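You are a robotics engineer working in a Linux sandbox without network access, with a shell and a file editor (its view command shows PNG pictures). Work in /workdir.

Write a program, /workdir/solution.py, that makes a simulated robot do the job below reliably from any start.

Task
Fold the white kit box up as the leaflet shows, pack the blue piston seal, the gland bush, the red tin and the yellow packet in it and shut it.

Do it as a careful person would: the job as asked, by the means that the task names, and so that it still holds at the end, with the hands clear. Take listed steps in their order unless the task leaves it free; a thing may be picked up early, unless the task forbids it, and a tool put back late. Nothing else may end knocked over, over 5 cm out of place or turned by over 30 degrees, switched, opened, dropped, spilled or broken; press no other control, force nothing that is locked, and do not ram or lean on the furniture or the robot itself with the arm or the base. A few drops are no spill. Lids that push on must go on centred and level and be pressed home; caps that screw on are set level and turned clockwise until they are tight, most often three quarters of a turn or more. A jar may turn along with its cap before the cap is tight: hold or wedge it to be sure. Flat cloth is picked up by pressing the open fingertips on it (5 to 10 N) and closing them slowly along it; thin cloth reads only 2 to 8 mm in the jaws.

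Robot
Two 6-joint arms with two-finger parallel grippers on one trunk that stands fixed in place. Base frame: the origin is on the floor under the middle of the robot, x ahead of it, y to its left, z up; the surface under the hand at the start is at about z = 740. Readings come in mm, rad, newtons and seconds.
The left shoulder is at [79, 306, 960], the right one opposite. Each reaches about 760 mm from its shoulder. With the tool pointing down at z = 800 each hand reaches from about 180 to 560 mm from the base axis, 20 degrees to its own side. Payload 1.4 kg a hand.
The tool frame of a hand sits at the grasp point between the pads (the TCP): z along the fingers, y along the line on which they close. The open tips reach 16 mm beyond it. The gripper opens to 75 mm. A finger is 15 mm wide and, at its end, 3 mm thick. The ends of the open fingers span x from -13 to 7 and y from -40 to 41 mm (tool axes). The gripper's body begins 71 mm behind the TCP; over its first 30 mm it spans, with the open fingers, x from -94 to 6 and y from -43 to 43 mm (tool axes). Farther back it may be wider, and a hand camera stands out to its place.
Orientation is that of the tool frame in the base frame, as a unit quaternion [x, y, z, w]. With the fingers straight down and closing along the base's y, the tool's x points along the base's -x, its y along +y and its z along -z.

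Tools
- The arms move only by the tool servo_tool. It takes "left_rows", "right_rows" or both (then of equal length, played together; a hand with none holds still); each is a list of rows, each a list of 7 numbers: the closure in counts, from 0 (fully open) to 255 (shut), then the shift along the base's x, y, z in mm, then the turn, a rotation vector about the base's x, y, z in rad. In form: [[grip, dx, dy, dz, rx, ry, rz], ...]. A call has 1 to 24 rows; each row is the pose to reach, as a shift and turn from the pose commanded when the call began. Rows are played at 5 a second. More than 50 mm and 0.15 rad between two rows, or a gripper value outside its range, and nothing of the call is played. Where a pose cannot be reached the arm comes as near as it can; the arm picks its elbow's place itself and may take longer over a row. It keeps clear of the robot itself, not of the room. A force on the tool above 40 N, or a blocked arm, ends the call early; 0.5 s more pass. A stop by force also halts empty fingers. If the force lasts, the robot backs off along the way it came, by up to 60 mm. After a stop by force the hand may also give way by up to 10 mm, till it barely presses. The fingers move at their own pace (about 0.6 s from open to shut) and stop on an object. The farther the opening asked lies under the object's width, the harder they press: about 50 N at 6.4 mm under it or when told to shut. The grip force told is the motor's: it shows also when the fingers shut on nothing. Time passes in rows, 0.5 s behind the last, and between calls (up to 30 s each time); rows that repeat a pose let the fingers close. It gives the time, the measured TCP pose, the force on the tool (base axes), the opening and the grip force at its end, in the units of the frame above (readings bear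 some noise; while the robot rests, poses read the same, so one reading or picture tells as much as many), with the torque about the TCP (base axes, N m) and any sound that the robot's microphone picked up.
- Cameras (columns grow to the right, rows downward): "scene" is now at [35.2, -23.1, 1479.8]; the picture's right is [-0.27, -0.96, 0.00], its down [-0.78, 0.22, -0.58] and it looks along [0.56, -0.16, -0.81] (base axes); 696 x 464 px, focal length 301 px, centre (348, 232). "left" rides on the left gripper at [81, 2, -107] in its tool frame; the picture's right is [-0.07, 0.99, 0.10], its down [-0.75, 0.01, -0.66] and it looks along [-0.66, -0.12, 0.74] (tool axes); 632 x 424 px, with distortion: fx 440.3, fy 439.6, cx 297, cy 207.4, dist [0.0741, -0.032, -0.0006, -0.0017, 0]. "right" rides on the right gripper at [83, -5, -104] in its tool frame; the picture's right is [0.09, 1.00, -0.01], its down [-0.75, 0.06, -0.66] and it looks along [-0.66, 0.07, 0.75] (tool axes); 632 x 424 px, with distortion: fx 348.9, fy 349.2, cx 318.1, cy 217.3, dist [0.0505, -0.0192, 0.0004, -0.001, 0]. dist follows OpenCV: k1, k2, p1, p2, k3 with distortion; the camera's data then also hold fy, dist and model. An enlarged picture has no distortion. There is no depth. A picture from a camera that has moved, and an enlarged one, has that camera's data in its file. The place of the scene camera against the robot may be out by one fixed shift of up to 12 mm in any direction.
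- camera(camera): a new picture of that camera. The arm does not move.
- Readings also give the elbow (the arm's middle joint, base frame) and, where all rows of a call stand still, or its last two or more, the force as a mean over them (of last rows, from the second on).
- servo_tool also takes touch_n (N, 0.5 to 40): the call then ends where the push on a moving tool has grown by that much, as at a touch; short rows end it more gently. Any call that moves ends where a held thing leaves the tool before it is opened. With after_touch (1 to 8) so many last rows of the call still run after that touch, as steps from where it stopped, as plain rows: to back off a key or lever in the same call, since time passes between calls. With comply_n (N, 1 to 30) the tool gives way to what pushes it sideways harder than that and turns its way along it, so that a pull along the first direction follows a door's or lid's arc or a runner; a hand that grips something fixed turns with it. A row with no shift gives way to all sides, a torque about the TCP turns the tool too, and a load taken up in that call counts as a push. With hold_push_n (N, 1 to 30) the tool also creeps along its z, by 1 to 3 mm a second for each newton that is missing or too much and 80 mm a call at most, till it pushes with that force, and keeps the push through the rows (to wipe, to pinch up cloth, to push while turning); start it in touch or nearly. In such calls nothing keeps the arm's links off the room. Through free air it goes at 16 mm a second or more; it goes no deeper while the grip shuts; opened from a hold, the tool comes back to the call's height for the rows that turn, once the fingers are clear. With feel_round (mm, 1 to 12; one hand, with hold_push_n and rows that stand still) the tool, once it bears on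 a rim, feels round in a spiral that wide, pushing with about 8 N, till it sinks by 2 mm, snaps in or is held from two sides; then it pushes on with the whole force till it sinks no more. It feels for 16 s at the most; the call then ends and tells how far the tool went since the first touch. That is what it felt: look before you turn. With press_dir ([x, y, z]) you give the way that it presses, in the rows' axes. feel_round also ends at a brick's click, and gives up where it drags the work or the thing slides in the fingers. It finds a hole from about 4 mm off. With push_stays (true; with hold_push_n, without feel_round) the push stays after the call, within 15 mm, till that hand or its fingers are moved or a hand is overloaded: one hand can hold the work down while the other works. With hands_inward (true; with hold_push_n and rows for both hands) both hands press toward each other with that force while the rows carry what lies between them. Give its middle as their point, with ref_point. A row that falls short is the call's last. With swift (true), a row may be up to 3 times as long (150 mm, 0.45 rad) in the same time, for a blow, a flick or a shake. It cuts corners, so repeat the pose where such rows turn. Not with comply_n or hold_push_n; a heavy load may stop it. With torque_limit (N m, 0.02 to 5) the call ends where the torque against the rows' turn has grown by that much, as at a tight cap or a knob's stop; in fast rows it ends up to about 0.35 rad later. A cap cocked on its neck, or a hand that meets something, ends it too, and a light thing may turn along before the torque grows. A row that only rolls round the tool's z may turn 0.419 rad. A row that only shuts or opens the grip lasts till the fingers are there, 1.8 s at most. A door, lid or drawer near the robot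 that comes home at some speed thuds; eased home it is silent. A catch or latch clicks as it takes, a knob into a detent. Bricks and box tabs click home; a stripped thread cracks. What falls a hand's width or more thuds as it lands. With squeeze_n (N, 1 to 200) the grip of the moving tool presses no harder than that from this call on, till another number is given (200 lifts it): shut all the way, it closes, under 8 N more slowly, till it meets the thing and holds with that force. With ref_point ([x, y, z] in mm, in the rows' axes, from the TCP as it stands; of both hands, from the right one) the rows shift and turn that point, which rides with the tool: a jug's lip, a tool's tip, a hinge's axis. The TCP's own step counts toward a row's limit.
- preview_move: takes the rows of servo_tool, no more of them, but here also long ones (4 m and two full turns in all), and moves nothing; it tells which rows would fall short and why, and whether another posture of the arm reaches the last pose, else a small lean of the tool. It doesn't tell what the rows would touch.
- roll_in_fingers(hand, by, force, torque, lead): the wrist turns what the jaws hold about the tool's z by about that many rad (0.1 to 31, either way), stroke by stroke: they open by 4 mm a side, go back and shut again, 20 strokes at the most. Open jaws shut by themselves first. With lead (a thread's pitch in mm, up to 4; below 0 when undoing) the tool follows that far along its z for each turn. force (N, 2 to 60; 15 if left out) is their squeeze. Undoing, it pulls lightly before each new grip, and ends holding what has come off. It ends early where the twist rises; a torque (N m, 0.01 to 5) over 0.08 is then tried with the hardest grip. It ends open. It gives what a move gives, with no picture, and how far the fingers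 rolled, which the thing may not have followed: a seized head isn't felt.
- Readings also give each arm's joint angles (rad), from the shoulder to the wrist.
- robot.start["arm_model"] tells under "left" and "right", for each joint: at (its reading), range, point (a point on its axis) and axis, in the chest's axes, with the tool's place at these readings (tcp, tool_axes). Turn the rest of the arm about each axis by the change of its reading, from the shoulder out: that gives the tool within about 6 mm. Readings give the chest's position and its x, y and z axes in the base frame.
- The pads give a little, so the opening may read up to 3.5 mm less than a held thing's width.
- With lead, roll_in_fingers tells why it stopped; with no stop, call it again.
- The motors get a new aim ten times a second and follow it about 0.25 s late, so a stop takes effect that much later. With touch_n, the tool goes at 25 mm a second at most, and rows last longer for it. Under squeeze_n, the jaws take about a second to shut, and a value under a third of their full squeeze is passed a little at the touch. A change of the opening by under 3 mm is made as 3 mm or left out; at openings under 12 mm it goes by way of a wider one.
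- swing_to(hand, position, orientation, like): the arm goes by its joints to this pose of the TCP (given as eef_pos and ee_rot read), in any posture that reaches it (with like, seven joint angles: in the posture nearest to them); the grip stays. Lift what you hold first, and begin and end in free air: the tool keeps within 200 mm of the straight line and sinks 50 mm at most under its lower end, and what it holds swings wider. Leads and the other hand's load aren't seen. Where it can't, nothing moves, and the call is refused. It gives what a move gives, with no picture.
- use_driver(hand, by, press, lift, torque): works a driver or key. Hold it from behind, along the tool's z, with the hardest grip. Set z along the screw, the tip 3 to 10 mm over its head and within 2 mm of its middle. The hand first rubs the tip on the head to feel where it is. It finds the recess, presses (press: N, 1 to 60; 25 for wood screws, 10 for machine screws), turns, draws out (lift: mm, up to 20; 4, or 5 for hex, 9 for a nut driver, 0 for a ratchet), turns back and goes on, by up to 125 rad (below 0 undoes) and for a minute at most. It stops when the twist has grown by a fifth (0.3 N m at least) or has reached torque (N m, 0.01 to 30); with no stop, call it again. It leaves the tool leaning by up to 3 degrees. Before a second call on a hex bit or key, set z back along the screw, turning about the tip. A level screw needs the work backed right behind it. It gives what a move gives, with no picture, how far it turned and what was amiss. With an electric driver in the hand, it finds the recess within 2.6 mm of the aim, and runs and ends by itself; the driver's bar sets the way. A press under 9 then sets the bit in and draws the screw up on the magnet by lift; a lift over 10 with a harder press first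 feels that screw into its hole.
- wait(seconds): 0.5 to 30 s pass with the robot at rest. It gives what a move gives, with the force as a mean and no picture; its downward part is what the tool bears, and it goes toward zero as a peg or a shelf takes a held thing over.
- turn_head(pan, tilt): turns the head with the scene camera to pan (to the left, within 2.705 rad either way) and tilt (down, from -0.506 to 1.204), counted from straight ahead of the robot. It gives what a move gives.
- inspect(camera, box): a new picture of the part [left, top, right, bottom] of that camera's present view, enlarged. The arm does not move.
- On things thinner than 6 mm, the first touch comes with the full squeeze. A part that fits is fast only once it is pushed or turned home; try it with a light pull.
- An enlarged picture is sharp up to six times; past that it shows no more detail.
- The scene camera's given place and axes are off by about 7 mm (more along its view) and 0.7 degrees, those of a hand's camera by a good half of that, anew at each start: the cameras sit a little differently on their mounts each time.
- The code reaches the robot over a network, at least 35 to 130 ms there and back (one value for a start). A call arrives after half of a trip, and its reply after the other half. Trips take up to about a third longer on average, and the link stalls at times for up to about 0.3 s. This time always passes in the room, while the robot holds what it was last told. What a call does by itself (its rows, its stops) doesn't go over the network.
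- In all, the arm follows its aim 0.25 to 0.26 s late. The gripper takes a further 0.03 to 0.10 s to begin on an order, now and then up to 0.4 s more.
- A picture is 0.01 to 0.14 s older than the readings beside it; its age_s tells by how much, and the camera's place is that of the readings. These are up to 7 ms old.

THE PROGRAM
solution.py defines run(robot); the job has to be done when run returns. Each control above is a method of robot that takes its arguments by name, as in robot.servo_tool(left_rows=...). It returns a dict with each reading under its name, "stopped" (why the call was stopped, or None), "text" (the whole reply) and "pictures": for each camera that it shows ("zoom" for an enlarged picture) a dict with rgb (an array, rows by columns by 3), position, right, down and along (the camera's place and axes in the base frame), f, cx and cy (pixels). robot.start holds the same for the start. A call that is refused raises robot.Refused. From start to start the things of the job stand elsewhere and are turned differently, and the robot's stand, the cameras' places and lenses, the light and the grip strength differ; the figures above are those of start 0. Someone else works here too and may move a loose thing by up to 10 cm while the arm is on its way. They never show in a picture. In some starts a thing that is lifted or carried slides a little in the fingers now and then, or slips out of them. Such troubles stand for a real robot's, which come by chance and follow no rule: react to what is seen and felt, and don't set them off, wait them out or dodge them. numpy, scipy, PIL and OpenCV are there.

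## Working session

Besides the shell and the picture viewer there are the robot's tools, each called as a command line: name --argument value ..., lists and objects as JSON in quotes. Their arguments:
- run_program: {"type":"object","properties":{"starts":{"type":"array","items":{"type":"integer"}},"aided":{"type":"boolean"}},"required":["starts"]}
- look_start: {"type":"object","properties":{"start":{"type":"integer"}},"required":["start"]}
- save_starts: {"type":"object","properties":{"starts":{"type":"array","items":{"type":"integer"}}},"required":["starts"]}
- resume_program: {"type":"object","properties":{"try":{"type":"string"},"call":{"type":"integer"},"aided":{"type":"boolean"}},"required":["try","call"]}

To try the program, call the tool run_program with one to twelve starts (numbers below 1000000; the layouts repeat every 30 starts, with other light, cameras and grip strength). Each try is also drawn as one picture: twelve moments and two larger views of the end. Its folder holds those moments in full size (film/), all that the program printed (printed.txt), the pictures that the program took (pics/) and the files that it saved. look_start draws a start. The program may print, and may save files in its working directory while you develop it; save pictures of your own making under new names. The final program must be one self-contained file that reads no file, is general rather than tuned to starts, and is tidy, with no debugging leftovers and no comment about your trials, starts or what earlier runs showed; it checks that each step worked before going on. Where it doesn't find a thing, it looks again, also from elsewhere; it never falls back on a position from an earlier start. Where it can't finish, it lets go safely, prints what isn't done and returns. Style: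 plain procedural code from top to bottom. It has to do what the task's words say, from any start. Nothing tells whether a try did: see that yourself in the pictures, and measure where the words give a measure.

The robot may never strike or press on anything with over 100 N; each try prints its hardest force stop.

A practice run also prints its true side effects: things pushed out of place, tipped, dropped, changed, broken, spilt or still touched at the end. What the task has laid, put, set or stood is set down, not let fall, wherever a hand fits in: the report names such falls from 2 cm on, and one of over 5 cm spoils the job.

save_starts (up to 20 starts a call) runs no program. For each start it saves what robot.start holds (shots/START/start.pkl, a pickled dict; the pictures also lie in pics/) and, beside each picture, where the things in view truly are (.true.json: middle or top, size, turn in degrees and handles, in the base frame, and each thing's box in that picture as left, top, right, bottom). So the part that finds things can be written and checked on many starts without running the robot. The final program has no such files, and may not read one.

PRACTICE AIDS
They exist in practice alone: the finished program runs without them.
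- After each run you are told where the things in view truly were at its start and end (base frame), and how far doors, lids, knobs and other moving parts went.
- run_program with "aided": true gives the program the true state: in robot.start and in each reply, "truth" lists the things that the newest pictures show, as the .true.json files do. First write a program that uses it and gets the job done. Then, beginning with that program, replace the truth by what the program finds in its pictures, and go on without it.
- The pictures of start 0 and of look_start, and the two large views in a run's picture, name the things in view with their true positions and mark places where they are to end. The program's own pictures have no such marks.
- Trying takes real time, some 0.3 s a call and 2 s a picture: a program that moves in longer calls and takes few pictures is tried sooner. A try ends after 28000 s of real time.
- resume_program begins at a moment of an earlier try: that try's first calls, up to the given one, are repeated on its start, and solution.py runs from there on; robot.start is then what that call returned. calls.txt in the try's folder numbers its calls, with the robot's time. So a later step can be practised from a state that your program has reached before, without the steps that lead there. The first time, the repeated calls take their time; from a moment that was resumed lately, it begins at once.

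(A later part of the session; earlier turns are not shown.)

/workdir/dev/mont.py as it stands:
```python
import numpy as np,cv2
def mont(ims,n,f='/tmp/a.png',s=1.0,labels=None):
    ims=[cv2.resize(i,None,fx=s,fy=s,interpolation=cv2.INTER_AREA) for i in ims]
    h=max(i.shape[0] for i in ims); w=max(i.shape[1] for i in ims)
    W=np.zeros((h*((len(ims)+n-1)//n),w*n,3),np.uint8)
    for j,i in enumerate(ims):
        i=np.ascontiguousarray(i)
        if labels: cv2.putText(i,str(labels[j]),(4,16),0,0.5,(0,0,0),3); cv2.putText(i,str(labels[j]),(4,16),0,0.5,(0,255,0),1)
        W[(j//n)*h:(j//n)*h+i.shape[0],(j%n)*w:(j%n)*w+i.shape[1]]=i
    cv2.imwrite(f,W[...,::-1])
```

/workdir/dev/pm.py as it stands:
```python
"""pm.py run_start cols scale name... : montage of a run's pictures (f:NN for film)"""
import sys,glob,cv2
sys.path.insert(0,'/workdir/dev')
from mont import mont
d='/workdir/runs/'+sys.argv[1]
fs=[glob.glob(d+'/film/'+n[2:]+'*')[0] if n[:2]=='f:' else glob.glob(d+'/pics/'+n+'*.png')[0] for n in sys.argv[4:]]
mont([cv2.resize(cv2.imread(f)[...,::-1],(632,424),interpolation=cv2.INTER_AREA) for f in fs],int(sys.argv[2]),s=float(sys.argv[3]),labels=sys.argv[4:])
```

run_program --starts '[183,154,155,156,157,158,159,160,161,162]'

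```text
start 183: the program ran to its end; ended at 69 s after 68 calls; force stops 0; side effects: none; picture: runs/118_start183/film.png
truly, at the start (base frame, mm): white kit box middle [428.0, -78.0, 732.0], turned -111.0 degrees; blue piston seal middle [380.0, -400.0, 739.0], turned 100.0 degrees; white kit box inside top [429.0, -78.0, 733.0], turned -111.0 degrees; gland bush middle [646.0, 59.0, 740.0], turned -36.0 degrees; red tin middle [365.0, -248.0, 739.0], turned 91.0 degrees; yellow packet middle [439.0, 130.0, 739.0], turned -179.0 degrees; white kit box inner wall middle [289.0, -24.0, 732.0], turned to -0.0 degrees (shut 90.0, open 0.0); white kit box wall top middle [313.0, -33.0, 732.0], turned to -0.0 degrees (shut 90.0, open 0.0); white kit box front wall middle [337.0, -43.0, 732.0], turned to -0.0 degrees (shut 90.0, open 0.0); white kit box left front ear middle [374.0, 60.0, 732.0], turned to -0.0 degrees (shut 90.0, open 0.0); white kit box right side middle [388.0, -179.0, 732.0], turned to 0.0 degrees (shut 90.0, open 0.0); white kit box right front ear middle [296.0, -144.0, 732.0], turned to -0.0 degrees (shut 90.0, open 0.0); white kit box right back ear middle [478.0, -214.0, 732.0], turned to 0.0 degrees (shut 90.0, open 0.0); white kit box left side middle [467.0, 24.0, 732.0], turned to 0.0 degrees (shut 90.0, open 0.0); white kit box back wall middle [518.0, -112.0, 732.0], turned to -0.0 degrees (shut 90.0, open 0.0); white kit box right lid wing middle [570.0, -239.0, 732.0], turned to 0.0 degrees (shut 90.0, open 0.0)
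truly, at the end (base frame, mm): white kit box middle [428.0, -78.0, 732.0], turned -111.0 degrees; blue piston seal middle [380.0, -400.0, 739.0], turned 100.0 degrees; white kit box inside top [429.0, -78.0, 733.0], turned -111.0 degrees; gland bush middle [646.0, 59.0, 740.0], turned -36.0 degrees; red tin middle [365.0, -248.0, 739.0], turned 91.0 degrees; yellow packet middle [439.0, 130.0, 739.0], turned -179.0 degrees; white kit box right side middle [388.0, -179.0, 732.0], turned to 0.0 degrees (shut 90.0, open 0.0); white kit box right front ear middle [296.0, -144.0, 732.0], turned to -0.0 degrees (shut 90.0, open 0.0)
truly, parts that move: white kit box inner wall turns from 90 (shut) to 0 (open) degrees: -0 at the start, -0 to -0 on the way, -0 at the end; white kit box wall top turns from 90 (shut) to 0 (open) degrees: -0 at the start, -0 to -0 on the way, -0 at the end; white kit box front wall turns from 90 (shut) to 0 (open) degrees: -0 at the start, -0 to -0 on the way, -0 at the end; white kit box left front ear turns from 90 (shut) to 0 (open) degrees: -0 at the start, -0 to -0 on the way, -0 at the end; white kit box right side turns from 90 (shut) to 0 (open) degrees: 0 at the start, 0 to 0 on the way, 0 at the end; white kit box right front ear turns from 90 (shut) to 0 (open) degrees: -0 at the start, -0 to -0 on the way, -0 at the end; white kit box right back ear turns from 90 (shut) to 0 (open) degrees: 0 at the start, 0 to 0 on the way, 0 at the end; white kit box left side turns from 90 (shut) to 0 (open) degrees: 0 at the start, 0 to 0 on the way, 0 at the end
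Gave up because the yellow packet cannot be found. Not done: fold the box, pack the blue piston seal, pack the gland bush, pack the red tin, pack the yellow packet, shut the box.

start 154: the program ran to its end; ended at 1060 s after 1147 calls; force stops 0; side effects: none; picture: runs/118_start154/film.png
truly, at the start (base frame, mm): white kit box middle [497.0, 154.0, 745.0], turned 73.0 degrees; blue piston seal middle [431.0, -16.0, 753.0], turned -36.0 degrees; white kit box inside top [495.0, 155.0, 747.0], turned 73.0 degrees; gland bush middle [471.0, 398.0, 753.0], turned -109.0 degrees; red tin middle [373.0, 420.0, 753.0], turned 175.0 degrees; yellow packet middle [388.0, -164.0, 753.0], turned -157.0 degrees; white kit box right lid wing middle [344.0, 306.0, 745.0], turned to 0.0 degrees (shut 90.0, open 0.0); white kit box right back ear middle [438.0, 287.0, 745.0], turned to 0.0 degrees (shut 90.0, open 0.0); white kit box lid middle [317.0, 211.0, 745.0], turned to 0.0 degrees (shut 90.0, open 0.0); white kit box back wall middle [404.0, 183.0, 745.0], turned to -0.0 degrees (shut 90.0, open 0.0); white kit box left lid wing middle [285.0, 117.0, 745.0], turned to 0.0 degrees (shut 90.0, open 0.0); white kit box lid flap middle [234.0, 237.0, 745.0], turned to 0.0 degrees (shut 90.0, open 0.0); white kit box left back ear middle [372.0, 79.0, 745.0], turned to 0.0 degrees (shut 90.0, open 0.0); white kit box right side middle [529.0, 258.0, 745.0], turned to 0.0 degrees (shut 90.0, open 0.0); white kit box left side middle [464.0, 50.0, 745.0], turned to 0.0 degrees (shut 90.0, open 0.0); white kit box right front ear middle [624.0, 228.0, 745.0], turned to -0.0 degrees (shut 90.0, open 0.0)
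truly, at the end (base frame, mm): white kit box middle [347.0, 1.0, 745.0], turned -90.0 degrees; white kit box inside top [348.0, 1.0, 747.0], turned -90.0 degrees
truly, parts that move: white kit box right lid wing turns from 90 (shut) to 0 (open) degrees: 0 at the start, -0.4 to 172 on the way, 95.8 at the end; white kit box right back ear turns from 90 (shut) to 0 (open) degrees: 0 at the start, -78.6 to 172 on the way, 89.5 at the end; white kit box lid turns from 90 (shut) to 0 (open) degrees: 0 at the start, -0.8 to 95.4 on the way, 95.3 at the end; white kit box back wall turns from 90 (shut) to 0 (open) degrees: -0 at the start, -1 to 90.5 on the way, 90.1 at the end; white kit box left lid wing turns from 90 (shut) to 0 (open) degrees: 0 at the start, -0.2 to 172 on the way, 93.4 at the end; white kit box lid flap turns from 90 (shut) to 0 (open) degrees: 0 at the start, -0.5 to 123.8 on the way, 84.3 at the end; white kit box left back ear turns from 90 (shut) to 0 (open) degrees: 0 at the start, -77.7 to 172 on the way, 89.4 at the end; white kit box right side turns from 90 (shut) to 0 (open) degrees: 0 at the start, 0 to 161 on the way, 91.5 at the end
The box is folded, packed and shut.

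start 155: the program ran to its end; ended at 912 s after 924 calls; force stops 0; side effects: none; picture: runs/118_start155/film.png
truly, at the start (base frame, mm): white kit box middle [364.0, -9.0, 742.0], turned -87.0 degrees; blue piston seal middle [398.0, -228.0, 748.0], turned -38.0 degrees; white kit box inside top [365.0, -9.0, 743.0], turned -87.0 degrees; gland bush middle [378.0, 236.0, 749.0], turned 70.0 degrees; red tin middle [339.0, -319.0, 749.0], turned -112.0 degrees; yellow packet middle [260.0, 240.0, 750.0], turned 56.0 degrees; white kit box right side middle [369.0, -118.0, 742.0], turned to 0.0 degrees (shut 90.0, open 0.0); white kit box right front ear middle [270.0, -122.0, 742.0], turned to -0.0 degrees (shut 90.0, open 0.0); white kit box left front ear middle [260.0, 96.0, 742.0], turned to -0.0 degrees (shut 90.0, open 0.0); white kit box right back ear middle [465.0, -113.0, 742.0], turned to 0.0 degrees (shut 90.0, open 0.0); white kit box front wall middle [267.0, -13.0, 742.0], turned to -0.0 degrees (shut 90.0, open 0.0); white kit box wall top middle [241.0, -14.0, 742.0], turned to -0.0 degrees (shut 90.0, open 0.0); white kit box left side middle [359.0, 100.0, 742.0], turned to 0.0 degrees (shut 90.0, open 0.0); white kit box inner wall middle [216.0, -15.0, 742.0], turned to 0.0 degrees (shut 90.0, open 0.0); white kit box back wall middle [460.0, -4.0, 742.0], turned to -0.0 degrees (shut 90.0, open 0.0); white kit box left back ear middle [455.0, 104.0, 742.0], turned to 0.0 degrees (shut 90.0, open 0.0)
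truly, at the end (base frame, mm): white kit box middle [322.0, -41.0, 742.0], turned -82.0 degrees; white kit box inside top [323.0, -41.0, 743.0], turned -82.0 degrees; leaflet middle [627.0, 431.0, 873.0], turned -72.0 degrees
truly, parts that move: white kit box right side turns from 90 (shut) to 0 (open) degrees: 0 at the start, 0 to 161.3 on the way, 90.1 at the end; white kit box right front ear turns from 90 (shut) to 0 (open) degrees: -0 at the start, -78.9 to 172 on the way, 89.6 at the end; white kit box left front ear turns from 90 (shut) to 0 (open) degrees: -0 at the start, -78.2 to 172 on the way, 89.6 at the end; white kit box right back ear turns from 90 (shut) to 0 (open) degrees: 0 at the start, -78.9 to 172 on the way, 89.4 at the end; white kit box front wall turns from 90 (shut) to 0 (open) degrees: -0 at the start, -0 to 90.6 on the way, 89.4 at the end; white kit box wall top turns from 90 (shut) to 0 (open) degrees: -0 at the start, -0 to 97.8 on the way, 86.6 at the end; white kit box left side turns from 90 (shut) to 0 (open) degrees: 0 at the start, 0 to 160.8 on the way, 91 at the end; white kit box inner wall turns from 90 (shut) to 0 (open) degrees: 0 at the start, -6.9 to 109.6 on the way, 92.5 at the end
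The box is folded, packed and shut.

start 156: the program ran to its end; ended at 870 s after 913 calls; force stops 0; side effects: none; picture: runs/118_start156/film.png
truly, at the start (base frame, mm): white kit box middle [310.0, 225.0, 746.0], turned -68.0 degrees; blue piston seal middle [187.0, 499.0, 752.0], turned 3.0 degrees; white kit box inside top [312.0, 225.0, 747.0], turned -68.0 degrees; gland bush middle [292.0, 428.0, 753.0], turned -78.0 degrees; red tin middle [342.0, -154.0, 753.0], turned 55.0 degrees; yellow packet middle [426.0, -30.0, 753.0], turned 45.0 degrees; white kit box left side middle [270.0, 326.0, 746.0], turned to 0.0 degrees (shut 90.0, open 0.0); white kit box left back ear middle [359.0, 361.0, 746.0], turned to 0.0 degrees (shut 90.0, open 0.0); white kit box right front ear middle [258.0, 87.0, 746.0], turned to -0.0 degrees (shut 90.0, open 0.0); white kit box back wall middle [400.0, 260.0, 746.0], turned to -0.0 degrees (shut 90.0, open 0.0); white kit box left front ear middle [178.0, 290.0, 746.0], turned to -0.0 degrees (shut 90.0, open 0.0); white kit box left lid wing middle [451.0, 387.0, 746.0], turned to 0.0 degrees (shut 90.0, open 0.0); white kit box right side middle [350.0, 123.0, 746.0], turned to 0.0 degrees (shut 90.0, open 0.0); white kit box front wall middle [220.0, 189.0, 746.0], turned to -0.0 degrees (shut 90.0, open 0.0); white kit box lid middle [485.0, 294.0, 746.0], turned to 0.0 degrees (shut 90.0, open 0.0); white kit box wall top middle [196.0, 180.0, 746.0], turned to -0.0 degrees (shut 90.0, open 0.0)
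truly, at the end (base frame, mm): white kit box middle [350.0, -6.0, 746.0], turned -87.0 degrees; blue piston seal middle [286.0, 445.0, 763.0], turned -21.0 degrees; white kit box inside top [352.0, -5.0, 747.0], turned -87.0 degrees; gland bush middle [292.0, 428.0, 753.0], turned -78.0 degrees; red tin middle [392.0, -227.0, 753.0], turned 40.0 degrees; yellow packet middle [472.0, -293.0, 753.0], turned 31.0 degrees; leaflet middle [419.0, 665.0, 877.0], turned -51.0 degrees
truly, parts that move: white kit box left side turns from 90 (shut) to 0 (open) degrees: 0 at the start, 0 to 160.5 on the way, 91.6 at the end; white kit box left back ear turns from 90 (shut) to 0 (open) degrees: 0 at the start, -76.9 to 172 on the way, 89.4 at the end; white kit box right front ear turns from 90 (shut) to 0 (open) degrees: -0 at the start, -78.7 to 172 on the way, 89.6 at the end; white kit box back wall turns from 90 (shut) to 0 (open) degrees: -0 at the start, -1.2 to 86.2 on the way, 35.6 at the end; white kit box left front ear turns from 90 (shut) to 0 (open) degrees: -0 at the start, -77 to 172 on the way, 89.6 at the end; white kit box left lid wing turns from 90 (shut) to 0 (open) degrees: 0 at the start, 0 to 172 on the way, 94.8 at the end; white kit box right side turns from 90 (shut) to 0 (open) degrees: 0 at the start, 0 to 161 on the way, 90 at the end; white kit box front wall turns from 90 (shut) to 0 (open) degrees: -0 at the start, -0 to 90.6 on the way, 89.4 at the end
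lift_side: stopped in row 1 (right hand): the arm was blocked; the commanded pose is now the measured one
carry_in: stopped in row 6 (left hand): the arm was blocked; the commanded pose is now the measured one
carry_in: the blue piston seal is not where it was seen
carry_in: the blue piston seal is not where it was seen
carry_in: the blue piston seal is not where it was seen
carry_in: the blue piston seal is not where it was seen
carry_in: the blue piston seal is not where it was seen
Gave up because the blue piston seal cannot be brought into the box. Not done: pack the blue piston seal, pack the gland bush, pack the red tin, pack the yellow packet, shut the box.

start 157: the program ran to its end; ended at 853 s after 909 calls; force stops 0; side effects: none; picture: runs/118_start157/film.png
truly, at the start (base frame, mm): white kit box middle [395.0, 98.0, 736.0], turned -67.0 degrees; blue piston seal middle [467.0, 349.0, 743.0], turned -120.0 degrees; white kit box inside top [396.0, 99.0, 738.0], turned -67.0 degrees; gland bush middle [522.0, -118.0, 744.0], turned 108.0 degrees; red tin middle [441.0, -296.0, 744.0], turned -18.0 degrees; yellow packet middle [288.0, 335.0, 743.0], turned -64.0 degrees; white kit box left side middle [352.0, 199.0, 736.0], turned to 0.0 degrees (shut 90.0, open 0.0); white kit box left front ear middle [261.0, 160.0, 736.0], turned to -0.0 degrees (shut 90.0, open 0.0); white kit box left back ear middle [441.0, 236.0, 736.0], turned to 0.0 degrees (shut 90.0, open 0.0); white kit box front wall middle [305.0, 61.0, 736.0], turned to -0.0 degrees (shut 90.0, open 0.0); white kit box back wall middle [484.0, 135.0, 736.0], turned to -0.0 degrees (shut 90.0, open 0.0); white kit box wall top middle [282.0, 51.0, 736.0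], turned to -0.0 degrees (shut 90.0, open 0.0); white kit box inner wall middle [258.0, 41.0, 736.0], turned to 0.0 degrees (shut 90.0, open 0.0); white kit box left lid wing middle [533.0, 263.0, 736.0], turned to 0.0 degrees (shut 90.0, open 0.0); white kit box right side middle [437.0, -3.0, 736.0], turned to 0.0 degrees (shut 90.0, open 0.0); white kit box lid middle [568.0, 171.0, 736.0], turned to 0.0 degrees (shut 90.0, open 0.0)
truly, at the end (base frame, mm): white kit box middle [331.0, 0.0, 736.0], turned -88.0 degrees; white kit box inside top [333.0, 0.0, 738.0], turned -88.0 degrees
truly, parts that move: white kit box left side turns from 90 (shut) to 0 (open) degrees: 0 at the start, 0 to 160.6 on the way, 91.6 at the end; white kit box left front ear turns from 90 (shut) to 0 (open) degrees: -0 at the start, -77.3 to 172 on the way, 89.6 at the end; white kit box left back ear turns from 90 (shut) to 0 (open) degrees: 0 at the start, -77.3 to 172 on the way, 89.5 at the end; white kit box front wall turns from 90 (shut) to 0 (open) degrees: -0 at the start, -0 to 90.6 on the way, 89.4 at the end; white kit box back wall turns from 90 (shut) to 0 (open) degrees: -0 at the start, -0.8 to 90.5 on the way, 90 at the end; white kit box wall top turns from 90 (shut) to 0 (open) degrees: -0 at the start, -0 to 98.2 on the way, 91.2 at the end; white kit box inner wall turns from 90 (shut) to 0 (open) degrees: 0 at the start, -7 to 109.3 on the way, 87.9 at the end; white kit box left lid wing turns from 90 (shut) to 0 (open) degrees: 0 at the start, 0 to 172 on the way, 93 at the end
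The box is folded, packed and shut.

start 158: the program ran to its end; ended at 875 s after 977 calls; force stops 0; side effects: none; picture: runs/118_start158/film.png
truly, at the start (base frame, mm): white kit box middle [431.0, -131.0, 741.0], turned -125.0 degrees; blue piston seal middle [392.0, -398.0, 748.0], turned -106.0 degrees; white kit box inside top [432.0, -132.0, 743.0], turned -125.0 degrees; gland bush middle [601.0, 164.0, 749.0], turned -126.0 degrees; red tin middle [261.0, -395.0, 748.0], turned -157.0 degrees; yellow packet middle [437.0, 134.0, 749.0], turned 112.0 degrees; white kit box right side middle [368.0, -220.0, 741.0], turned to 0.0 degrees (shut 90.0, open 0.0); white kit box right front ear middle [287.0, -162.0, 741.0], turned to -0.0 degrees (shut 90.0, open 0.0); white kit box right back ear middle [446.0, -275.0, 741.0], turned to 0.0 degrees (shut 90.0, open 0.0); white kit box front wall middle [352.0, -75.0, 741.0], turned to -0.0 degrees (shut 90.0, open 0.0); white kit box wall top middle [331.0, -60.0, 741.0], turned to -0.0 degrees (shut 90.0, open 0.0); white kit box inner wall middle [310.0, -45.0, 741.0], turned to 0.0 degrees (shut 90.0, open 0.0); white kit box back wall middle [510.0, -186.0, 741.0], turned to -0.0 degrees (shut 90.0, open 0.0); white kit box right lid wing middle [530.0, -322.0, 741.0], turned to 0.0 degrees (shut 90.0, open 0.0); white kit box lid middle [585.0, -239.0, 741.0], turned to 0.0 degrees (shut 90.0, open 0.0); white kit box left side middle [494.0, -41.0, 741.0], turned to 0.0 degrees (shut 90.0, open 0.0)
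truly, at the end (base frame, mm): white kit box middle [330.0, -55.0, 741.0], turned -86.0 degrees; white kit box inside top [332.0, -55.0, 743.0], turned -86.0 degrees
truly, parts that move: white kit box right side turns from 90 (shut) to 0 (open) degrees: 0 at the start, 0 to 161.2 on the way, 90.6 at the end; white kit box right front ear turns from 90 (shut) to 0 (open) degrees: -0 at the start, -78.9 to 172 on the way, 89.6 at the end; white kit box right back ear turns from 90 (shut) to 0 (open) degrees: 0 at the start, -78.9 to 172 on the way, 89.4 at the end; white kit box front wall turns from 90 (shut) to 0 (open) degrees: -0 at the start, -0 to 90.8 on the way, 89.4 at the end; white kit box wall top turns from 90 (shut) to 0 (open) degrees: -0 at the start, -0 to 98.4 on the way, 86.1 at the end; white kit box inner wall turns from 90 (shut) to 0 (open) degrees: 0 at the start, -7.7 to 109 on the way, 93 at the end; white kit box back wall turns from 90 (shut) to 0 (open) degrees: -0 at the start, -1.1 to 90.5 on the way, 87.4 at the end; white kit box right lid wing turns from 90 (shut) to 0 (open) degrees: 0 at the start, 0 to 172 on the way, 92.1 at the end
carry_in: the gland bush is not in the jaws
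carry_in: the gland bush is not in the jaws
The box is folded, packed and shut.

start 159: the program ran to its end; ended at 815 s after 930 calls; force stops 1, the hardest at 40 N; side effects: none; picture: runs/118_start159/film.png
truly, at the start (base frame, mm): white kit box middle [419.0, 44.0, 732.0], turned -111.0 degrees; blue piston seal middle [437.0, 294.0, 738.0], turned 130.0 degrees; white kit box inside top [421.0, 44.0, 733.0], turned -111.0 degrees; gland bush middle [467.0, 411.0, 739.0], turned -11.0 degrees; red tin middle [279.0, -161.0, 739.0], turned -141.0 degrees; yellow packet middle [423.0, -193.0, 740.0], turned -115.0 degrees; white kit box left front ear middle [366.0, 182.0, 732.0], turned to -0.0 degrees (shut 90.0, open 0.0); white kit box right front ear middle [287.0, -21.0, 732.0], turned to -0.0 degrees (shut 90.0, open 0.0); white kit box right side middle [379.0, -57.0, 732.0], turned to 0.0 degrees (shut 90.0, open 0.0); white kit box left side middle [459.0, 146.0, 732.0], turned to 0.0 degrees (shut 90.0, open 0.0); white kit box front wall middle [329.0, 80.0, 732.0], turned to -0.0 degrees (shut 90.0, open 0.0); white kit box wall top middle [305.0, 89.0, 732.0], turned to -0.0 degrees (shut 90.0, open 0.0); white kit box inner wall middle [281.0, 98.0, 732.0], turned to 0.0 degrees (shut 90.0, open 0.0); white kit box right back ear middle [469.0, -92.0, 732.0], turned to 0.0 degrees (shut 90.0, open 0.0); white kit box left back ear middle [548.0, 111.0, 732.0], turned to 0.0 degrees (shut 90.0, open 0.0); white kit box back wall middle [509.0, 9.0, 732.0], turned to -0.0 degrees (shut 90.0, open 0.0)
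truly, at the end (base frame, mm): white kit box middle [335.0, -2.0, 732.0], turned -88.0 degrees; white kit box inside top [337.0, -2.0, 733.0], turned -88.0 degrees
truly, parts that move: white kit box left front ear turns from 90 (shut) to 0 (open) degrees: -0 at the start, -77.4 to 172 on the way, 89.6 at the end; white kit box right front ear turns from 90 (shut) to 0 (open) degrees: -0 at the start, -78.8 to 172 on the way, 89.6 at the end; white kit box right side turns from 90 (shut) to 0 (open) degrees: 0 at the start, 0 to 161 on the way, 90.1 at the end; white kit box left side turns from 90 (shut) to 0 (open) degrees: 0 at the start, 0 to 160.6 on the way, 90.9 at the end; white kit box front wall turns from 90 (shut) to 0 (open) degrees: -0 at the start, -0.1 to 89.9 on the way, 89.4 at the end; white kit box wall top turns from 90 (shut) to 0 (open) degrees: -0 at the start, -0 to 98 on the way, 85.5 at the end; white kit box inner wall turns from 90 (shut) to 0 (open) degrees: 0 at the start, -7.9 to 109.3 on the way, 94 at the end; white kit box right back ear turns from 90 (shut) to 0 (open) degrees: 0 at the start, -78.7 to 172 on the way, 89.4 at the end
fold_wing: stopped in row 3 (left hand): the force on the tool passed its limit at 40 N (the readings are from after the stop); the commanded pose is now the measured one
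carry_in: the blue piston seal is not in the jaws
The box is folded, packed and shut.

start 160: the program ran to its end; ended at 825 s after 859 calls; force stops 0; side effects: none; picture: runs/118_start160/film.png
truly, at the start (base frame, mm): white kit box middle [329.0, 61.0, 735.0], turned -87.0 degrees; blue piston seal middle [423.0, 333.0, 743.0], turned 120.0 degrees; white kit box inside top [331.0, 62.0, 736.0], turned -87.0 degrees; gland bush middle [264.0, 235.0, 742.0], turned 155.0 degrees; red tin middle [439.0, -266.0, 743.0], turned 148.0 degrees; yellow packet middle [643.0, -187.0, 743.0], turned -12.0 degrees; white kit box left side middle [323.0, 170.0, 735.0], turned to 0.0 degrees (shut 90.0, open 0.0); white kit box right side middle [335.0, -48.0, 735.0], turned to 0.0 degrees (shut 90.0, open 0.0); white kit box left back ear middle [419.0, 176.0, 735.0], turned to 0.0 degrees (shut 90.0, open 0.0); white kit box right front ear middle [236.0, -53.0, 735.0], turned to -0.0 degrees (shut 90.0, open 0.0); white kit box right back ear middle [431.0, -42.0, 735.0], turned to 0.0 degrees (shut 90.0, open 0.0); white kit box left front ear middle [224.0, 165.0, 735.0], turned to -0.0 degrees (shut 90.0, open 0.0); white kit box back wall middle [426.0, 67.0, 735.0], turned to -0.0 degrees (shut 90.0, open 0.0); white kit box left lid wing middle [514.0, 171.0, 735.0], turned to 0.0 degrees (shut 90.0, open 0.0); white kit box front wall middle [232.0, 56.0, 735.0], turned to -0.0 degrees (shut 90.0, open 0.0); white kit box wall top middle [206.0, 55.0, 735.0], turned to -0.0 degrees (shut 90.0, open 0.0)
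truly, at the end (base frame, mm): white kit box middle [355.0, -21.0, 735.0], turned -90.0 degrees; white kit box inside top [356.0, -21.0, 736.0], turned -90.0 degrees
truly, parts that move: white kit box left side turns from 90 (shut) to 0 (open) degrees: 0 at the start, 0 to 160.5 on the way, 90.4 at the end; white kit box right side turns from 90 (shut) to 0 (open) degrees: 0 at the start, 0 to 160.9 on the way, 90.1 at the end; white kit box left back ear turns from 90 (shut) to 0 (open) degrees: 0 at the start, -76.9 to 172 on the way, 89.4 at the end; white kit box right front ear turns from 90 (shut) to 0 (open) degrees: -0 at the start, -78.3 to 172 on the way, 89.6 at the end; white kit box right back ear turns from 90 (shut) to 0 (open) degrees: 0 at the start, -78.3 to 172 on the way, 89.4 at the end; white kit box left front ear turns from 90 (shut) to 0 (open) degrees: -0 at the start, -77 to 172 on the way, 89.6 at the end; white kit box back wall turns from 90 (shut) to 0 (open) degrees: -0 at the start, -0.8 to 90.5 on the way, 89.6 at the end; white kit box left lid wing turns from 90 (shut) to 0 (open) degrees: 0 at the start, 0 to 172 on the way, 95.9 at the end
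The box is folded, packed and shut.

start 161: the program ran to its end; ended at 899 s after 1085 calls; force stops 0; side effects: none; picture: runs/118_start161/film.png
truly, at the start (base frame, mm): white kit box middle [448.0, -66.0, 750.0], turned -123.0 degrees; blue piston seal middle [576.0, 135.0, 756.0], turned -129.0 degrees; white kit box inside top [449.0, -67.0, 752.0], turned -123.0 degrees; gland bush middle [542.0, 288.0, 758.0], turned 174.0 degrees; red tin middle [295.0, -173.0, 758.0], turned -42.0 degrees; yellow packet middle [344.0, -364.0, 757.0], turned -32.0 degrees; white kit box right front ear middle [306.0, -105.0, 750.0], turned to -0.0 degrees (shut 90.0, open 0.0); white kit box right side middle [389.0, -158.0, 750.0], turned to 0.0 degrees (shut 90.0, open 0.0); white kit box front wall middle [366.0, -14.0, 750.0], turned to -0.0 degrees (shut 90.0, open 0.0); white kit box wall top middle [345.0, 0.0, 750.0], turned to -0.0 degrees (shut 90.0, open 0.0); white kit box inner wall middle [323.0, 13.0, 750.0], turned to 0.0 degrees (shut 90.0, open 0.0); white kit box right back ear middle [470.0, -210.0, 750.0], turned to 0.0 degrees (shut 90.0, open 0.0); white kit box back wall middle [529.0, -118.0, 750.0], turned to -0.0 degrees (shut 90.0, open 0.0); white kit box left front ear middle [423.0, 79.0, 750.0], turned to -0.0 degrees (shut 90.0, open 0.0); white kit box left side middle [507.0, 26.0, 750.0], turned to 0.0 degrees (shut 90.0, open 0.0); white kit box right lid wing middle [556.0, -253.0, 750.0], turned to 0.0 degrees (shut 90.0, open 0.0)
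truly, at the end (base frame, mm): white kit box middle [342.0, -39.0, 750.0], turned -93.0 degrees; white kit box inside top [344.0, -39.0, 752.0], turned -93.0 degrees
truly, parts that move: white kit box right front ear turns from 90 (shut) to 0 (open) degrees: -0 at the start, -77.5 to 172 on the way, 89.6 at the end; white kit box right side turns from 90 (shut) to 0 (open) degrees: 0 at the start, 0 to 160.7 on the way, 89.9 at the end; white kit box front wall turns from 90 (shut) to 0 (open) degrees: -0 at the start, -0 to 90.6 on the way, 89.3 at the end; white kit box wall top turns from 90 (shut) to 0 (open) degrees: -0 at the start, -0 to 97.7 on the way, 88.9 at the end; white kit box inner wall turns from 90 (shut) to 0 (open) degrees: 0 at the start, -6.7 to 109.4 on the way, 90.2 at the end; white kit box right back ear turns from 90 (shut) to 0 (open) degrees: 0 at the start, -77.5 to 172 on the way, 89.4 at the end; white kit box back wall turns from 90 (shut) to 0 (open) degrees: -0 at the start, -1.1 to 90.5 on the way, 90.2 at the end; white kit box left front ear turns from 90 (shut) to 0 (open) degrees: -0 at the start, -77.9 to 172 on the way, 89.6 at the end
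carry_in: the gland bush is not in the jaws
The box is folded, packed and shut.

start 162: the program ran to its end; ended at 864 s after 985 calls; force stops 0; side effects: none; picture: runs/118_start162/film.png
truly, at the start (base frame, mm): white kit box middle [499.0, -54.0, 737.0], turned -133.0 degrees; blue piston seal middle [356.0, 259.0, 744.0], turned 32.0 degrees; white kit box inside top [500.0, -56.0, 738.0], turned -133.0 degrees; gland bush middle [395.0, -311.0, 744.0], turned 101.0 degrees; red tin middle [392.0, -195.0, 744.0], turned -14.0 degrees; yellow packet middle [583.0, 235.0, 744.0], turned -151.0 degrees; white kit box right front ear middle [352.0, -67.0, 737.0], turned to -0.0 degrees (shut 90.0, open 0.0); white kit box inner wall middle [390.0, 46.0, 737.0], turned to 0.0 degrees (shut 90.0, open 0.0); white kit box right side middle [424.0, -135.0, 737.0], turned to 0.0 degrees (shut 90.0, open 0.0); white kit box wall top middle [409.0, 29.0, 737.0], turned to -0.0 degrees (shut 90.0, open 0.0); white kit box front wall middle [428.0, 11.0, 737.0], turned to -0.0 degrees (shut 90.0, open 0.0); white kit box right back ear middle [495.0, -200.0, 737.0], turned to 0.0 degrees (shut 90.0, open 0.0); white kit box left front ear middle [500.0, 93.0, 737.0], turned to -0.0 degrees (shut 90.0, open 0.0); white kit box back wall middle [570.0, -120.0, 737.0], turned to -0.0 degrees (shut 90.0, open 0.0); white kit box right lid wing middle [572.0, -257.0, 737.0], turned to 0.0 degrees (shut 90.0, open 0.0); white kit box left side middle [573.0, 26.0, 737.0], turned to 0.0 degrees (shut 90.0, open 0.0)
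truly, at the end (base frame, mm): white kit box middle [339.0, -19.0, 737.0], turned -87.0 degrees; white kit box inside top [340.0, -19.0, 738.0], turned -87.0 degrees
truly, parts that move: white kit box right front ear turns from 90 (shut) to 0 (open) degrees: -0 at the start, -78 to 172 on the way, 89.6 at the end; white kit box inner wall turns from 90 (shut) to 0 (open) degrees: 0 at the start, -8 to 109.9 on the way, 91.4 at the end; white kit box right side turns from 90 (shut) to 0 (open) degrees: 0 at the start, -0.1 to 160.8 on the way, 89.8 at the end; white kit box wall top turns from 90 (shut) to 0 (open) degrees: -0 at the start, -0 to 98.2 on the way, 87.7 at the end; white kit box front wall turns from 90 (shut) to 0 (open) degrees: -0 at the start, -0 to 90.6 on the way, 89.4 at the end; white kit box right back ear turns from 90 (shut) to 0 (open) degrees: 0 at the start, -77.9 to 172 on the way, 89.4 at the end; white kit box left front ear turns from 90 (shut) to 0 (open) degrees: -0 at the start, -78.9 to 172 on the way, 89.6 at the end; white kit box back wall turns from 90 (shut) to 0 (open) degrees: -0 at the start, -1 to 90.5 on the way, 90 at the end
The box is folded, packed and shut.
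```

```bash
cd /workdir; ls runs/118_start183/pics | grep -v json | tr '\n' ' '; python3 dev/pm.py 118_start183 2 1.4 004_ 006_ ; sed -n 931,1000p dev/sol.py
```

```text
000_left.png 000_right.png 000_scene.png 005_scene.png 006_zoom.png 007_scene.png 010_scene.png 016_left.png 017_right.png 027_left.png 028_right.png 034_left.png 035_right.png 041_left.png 042_right.png 053_left.png 054_right.png 060_left.png 061_right.png 065_scene.png def packet_stance(hull, eye):
    """The place of a packet that has this outline in the plan view from an eye, on whichever face it may lie."""
    ways, fits = np.array([spin(a)[:2, 0] for a in range(0, 360, 15)]).T, []
    for (a, b, height), heading in product([(29.5, 21.5, FLAT), (29.5, 9, 43), (21.5, 9, 59)], range(0, 180, 5)):
        place = np.r_[hull.mean(0), heading, height]
        for _ in range(3):
            corners = placed(place, list(product((-a, a), (-b, b)))) - eye[:2]
            shown = np.vstack([eye[:2] + corners * (1 + (z - 9) / (eye[2] - S.x[TABLE] - z)) for z in (0, height)])
            miss = (hull @ ways).max(0) - (shown @ ways).max(0)
            place[:2] += ways @ miss / 14
        fits.append((miss.std() + abs(miss.mean()) / 4, place))
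    return min(fits, key=lambda fit: fit[0])[1]


def see_parts(view, middle=(440, 0), half=(330, 600)):
    """The loose parts that a view shows near a place: name: (x, y, heading of the long side, height)."""
    step = 1.25 if view["side"] else 2
    xy = np.stack(np.meshgrid(*[np.arange(m - h, m + h, step) for m, h in zip(middle, half)], indexing="ij"), -1)
    rgb, shows = plan_view(view, xy, 9)
    light = np.log(cv2.GaussianBlur(rgb, (0, 0), 1) + 12)
    r, g, b = np.moveaxis(light, 2, 0)
    bare = shows & (S.top[cells(xy)] > 15) & (from_box()[cells(xy)] > 20)
    if bare.sum() < 300:
        bare = shows & (r - b >= np.median((r - b)[shows])) if shows.any() else ~shows
    table, square = np.median(light[bare], 0), np.ones((int(76 / step),) * 2)
    ground = (np.ptp(light - table, axis=2) < .25) & (r > table[0] - .7) | (b > table[2] + .1)
    warm = np.max([k * (w - np.maximum(cv2.morphologyEx(w, cv2.MORPH_OPEN, square), table[0] - level))
                   for k, w, level in [(1.5, r - g, table[1]), (1, r - b, table[2])]], 0)
    eye, places, hulls, doubts = camera_pose(view, S.x)[0], [], [], []
    kinds = {**PARTS, PACKET: ON_ANY_FACE} if PACKET in S.fallen else PARTS
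    for colour in (warm, np.minimum(b - r, table[0] - r + .1)):
        seeds = cv2.GaussianBlur(np.clip(colour, 0, .6), (0, 0), 14 / step)
        for seed in np.argwhere((seeds > .06) & (seeds == cv2.dilate(seeds, disc(20 / step)))):
            away = norm(xy - xy[tuple(seed)], axis=2)
            strength = np.percentile(colour[away < 26], 80)
            mask = (colour > .42 * strength) & (away < 52)
            labels = label(morph(mask, cv2.MORPH_OPEN, 1))[0]
            mask = np.isin(labels, labels[away < 20]) & (labels > 0)
            if mask.sum() * step ** 2 < 350 or ground[abs(away - 52) < 6].mean() < .3:
                continue
            hull = cv2.convexHull(xy[mask].astype(np.float32))
            centre, size, turn = cv2.minAreaRect(hull)
            if any(norm(place[:2] - centre) < 25 for place in places):
                continue
            sides = size - abs((centre - eye[:2]) @ spin(turn)[:2, :2]) * 14 / (eye[2] - S.x[TABLE])
            R, G, B = rgb[mask].mean(0)
            radius = norm(xy - centre, axis=2)
            looks = np.array([deg(np.arctan2(1.73 * (G - B), 2 * R - G - B)), strength,
                              np.percentile(r[radius < 20], 85) - np.percentile(r[radius < 9], 35),
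                              min(size), cv2.contourArea(hull) / np.prod(size)])
            places.append(np.array([*centre, turn + 90 * sides.argmax(), FLAT]))
            hulls.append(hull[:, 0])
            odd = np.clip(-S.top[cells(centre)] / 40, 0, 1.5) + 1 - shows[mask].mean()
            doubts.append([norm((looks - usual) / spread) + odd for usual, spread in kinds.values()])
    doubts = np.vstack([*doubts, np.full((4, 4), 4.5)])
    found = {list(PARTS)[k]: i for i, k in zip(*linear_sum_assignment(doubts)) if i < len(places)}
    if PACKET in S.fallen & set(found):
        places[found[PACKET]] = packet_stance(hulls[found[PACKET]], eye)
    return {name: places[i] for name, i in found.items()}


def find_parts(names):
    """Look for parts on the table: from the head, then with the hands out of the way, then from the hands."""
    missing = set(names)
    lookouts = [(60, 220, 0), (15, 240, -105), (-15, 240, -105), (-30, 300, -20), (15, 230, 110), (30, 280, 30)]
    for k, lookout in enumerate([None, None, *lookouts, None]):
        if lookout:
            bearing, reach, heading = lookout
            for s in HAND:
                travel(s, above(*shoulder(s), 230) + spin(-s * bearing)[:, 0] * reach, upright(-s * heading, -10), 75)Traceback (most recent call last):
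  File "/workdir/dev/pm.py", line 6, in <module>
    fs=[glob.glob(d+'/film/'+n[2:]+'*')[0] if n[:2]=='f:' else glob.glob(d+'/pics/'+n+'*.png')[0] for n in sys.argv[4:]]
                                                               ~~~~~~~~~~~~~~~~~~~~~~~~~~~~~~~^^^
IndexError: list index out of range
```

View /tmp/a.png

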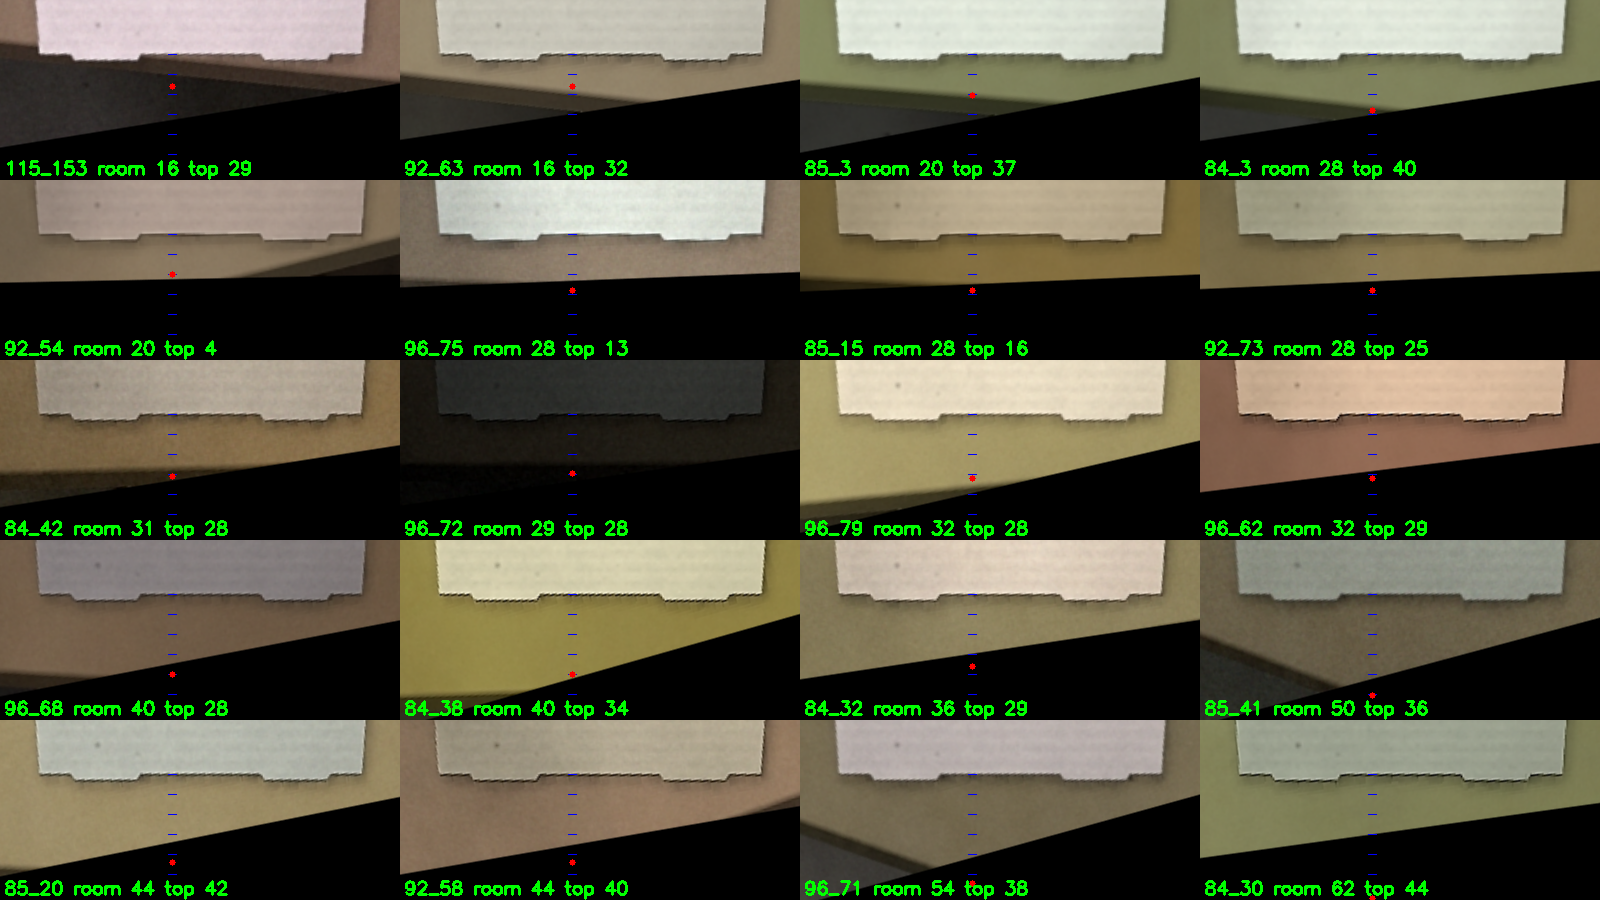

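```bash
cd /workdir && python3 dev/pm.py 118_start183 2 1.2 007_ 027_ 034_ 041_ ; ls shots | tr '\n' ' '; ls dev; ls runs/118_start156/pics | grep -v json | awk -F_ '$1+0>740' | tr '\n' ' '
```

```text
0 1 10 11 12 13 14 15 16 17 18 19 2 20 21 22 23 24 25 26 27 28 29 3 30 31 32 33 34 35 36 37 38 39 4 5 6 7 8 9 H.npy
__pycache__
au.py
build.py
bx.py
cand_118.py
col.py
dr.py
dry.py
dv.py
ed.py
edge.py
ev.py
fe153.npy
fin.py
fin2.py
full.py
good_095.py
good_107.py
good_112.py
hh.py
hs.py
kin.py
lay.py
leaf.pkl
lf.py
lg.py
mo.py
mont.py
old_roll.txt
opt.py
parts
peek.py
pk.py
pm.py
ra.py
res.py
rl.py
sa.txt
sb.txt
shape.py
sl.py
sol.py
st.py
tm.py
tops.pkl
topv.py
up.py
v.py
vis0.py
vp.py
vv.py
778_zoom.png 779_zoom.png 780_scene.png 787_left.png 792_left.png 797_left.png 812_zoom.png 813_zoom.png 814_scene.png 821_left.png 826_left.png 831_left.png 846_zoom.png 847_zoom.png 848_scene.png 855_left.png 860_left.png 865_left.png 880_zoom.png 881_zoom.png 882_scene.png 889_left.png 894_left.png 899_left.png 914_zoom.png 915_zoom.png 916_scene.png 923_left.png 928_left.png 933_left.png 948_zoom.png 949_zoom.png 950_scene.png 
```

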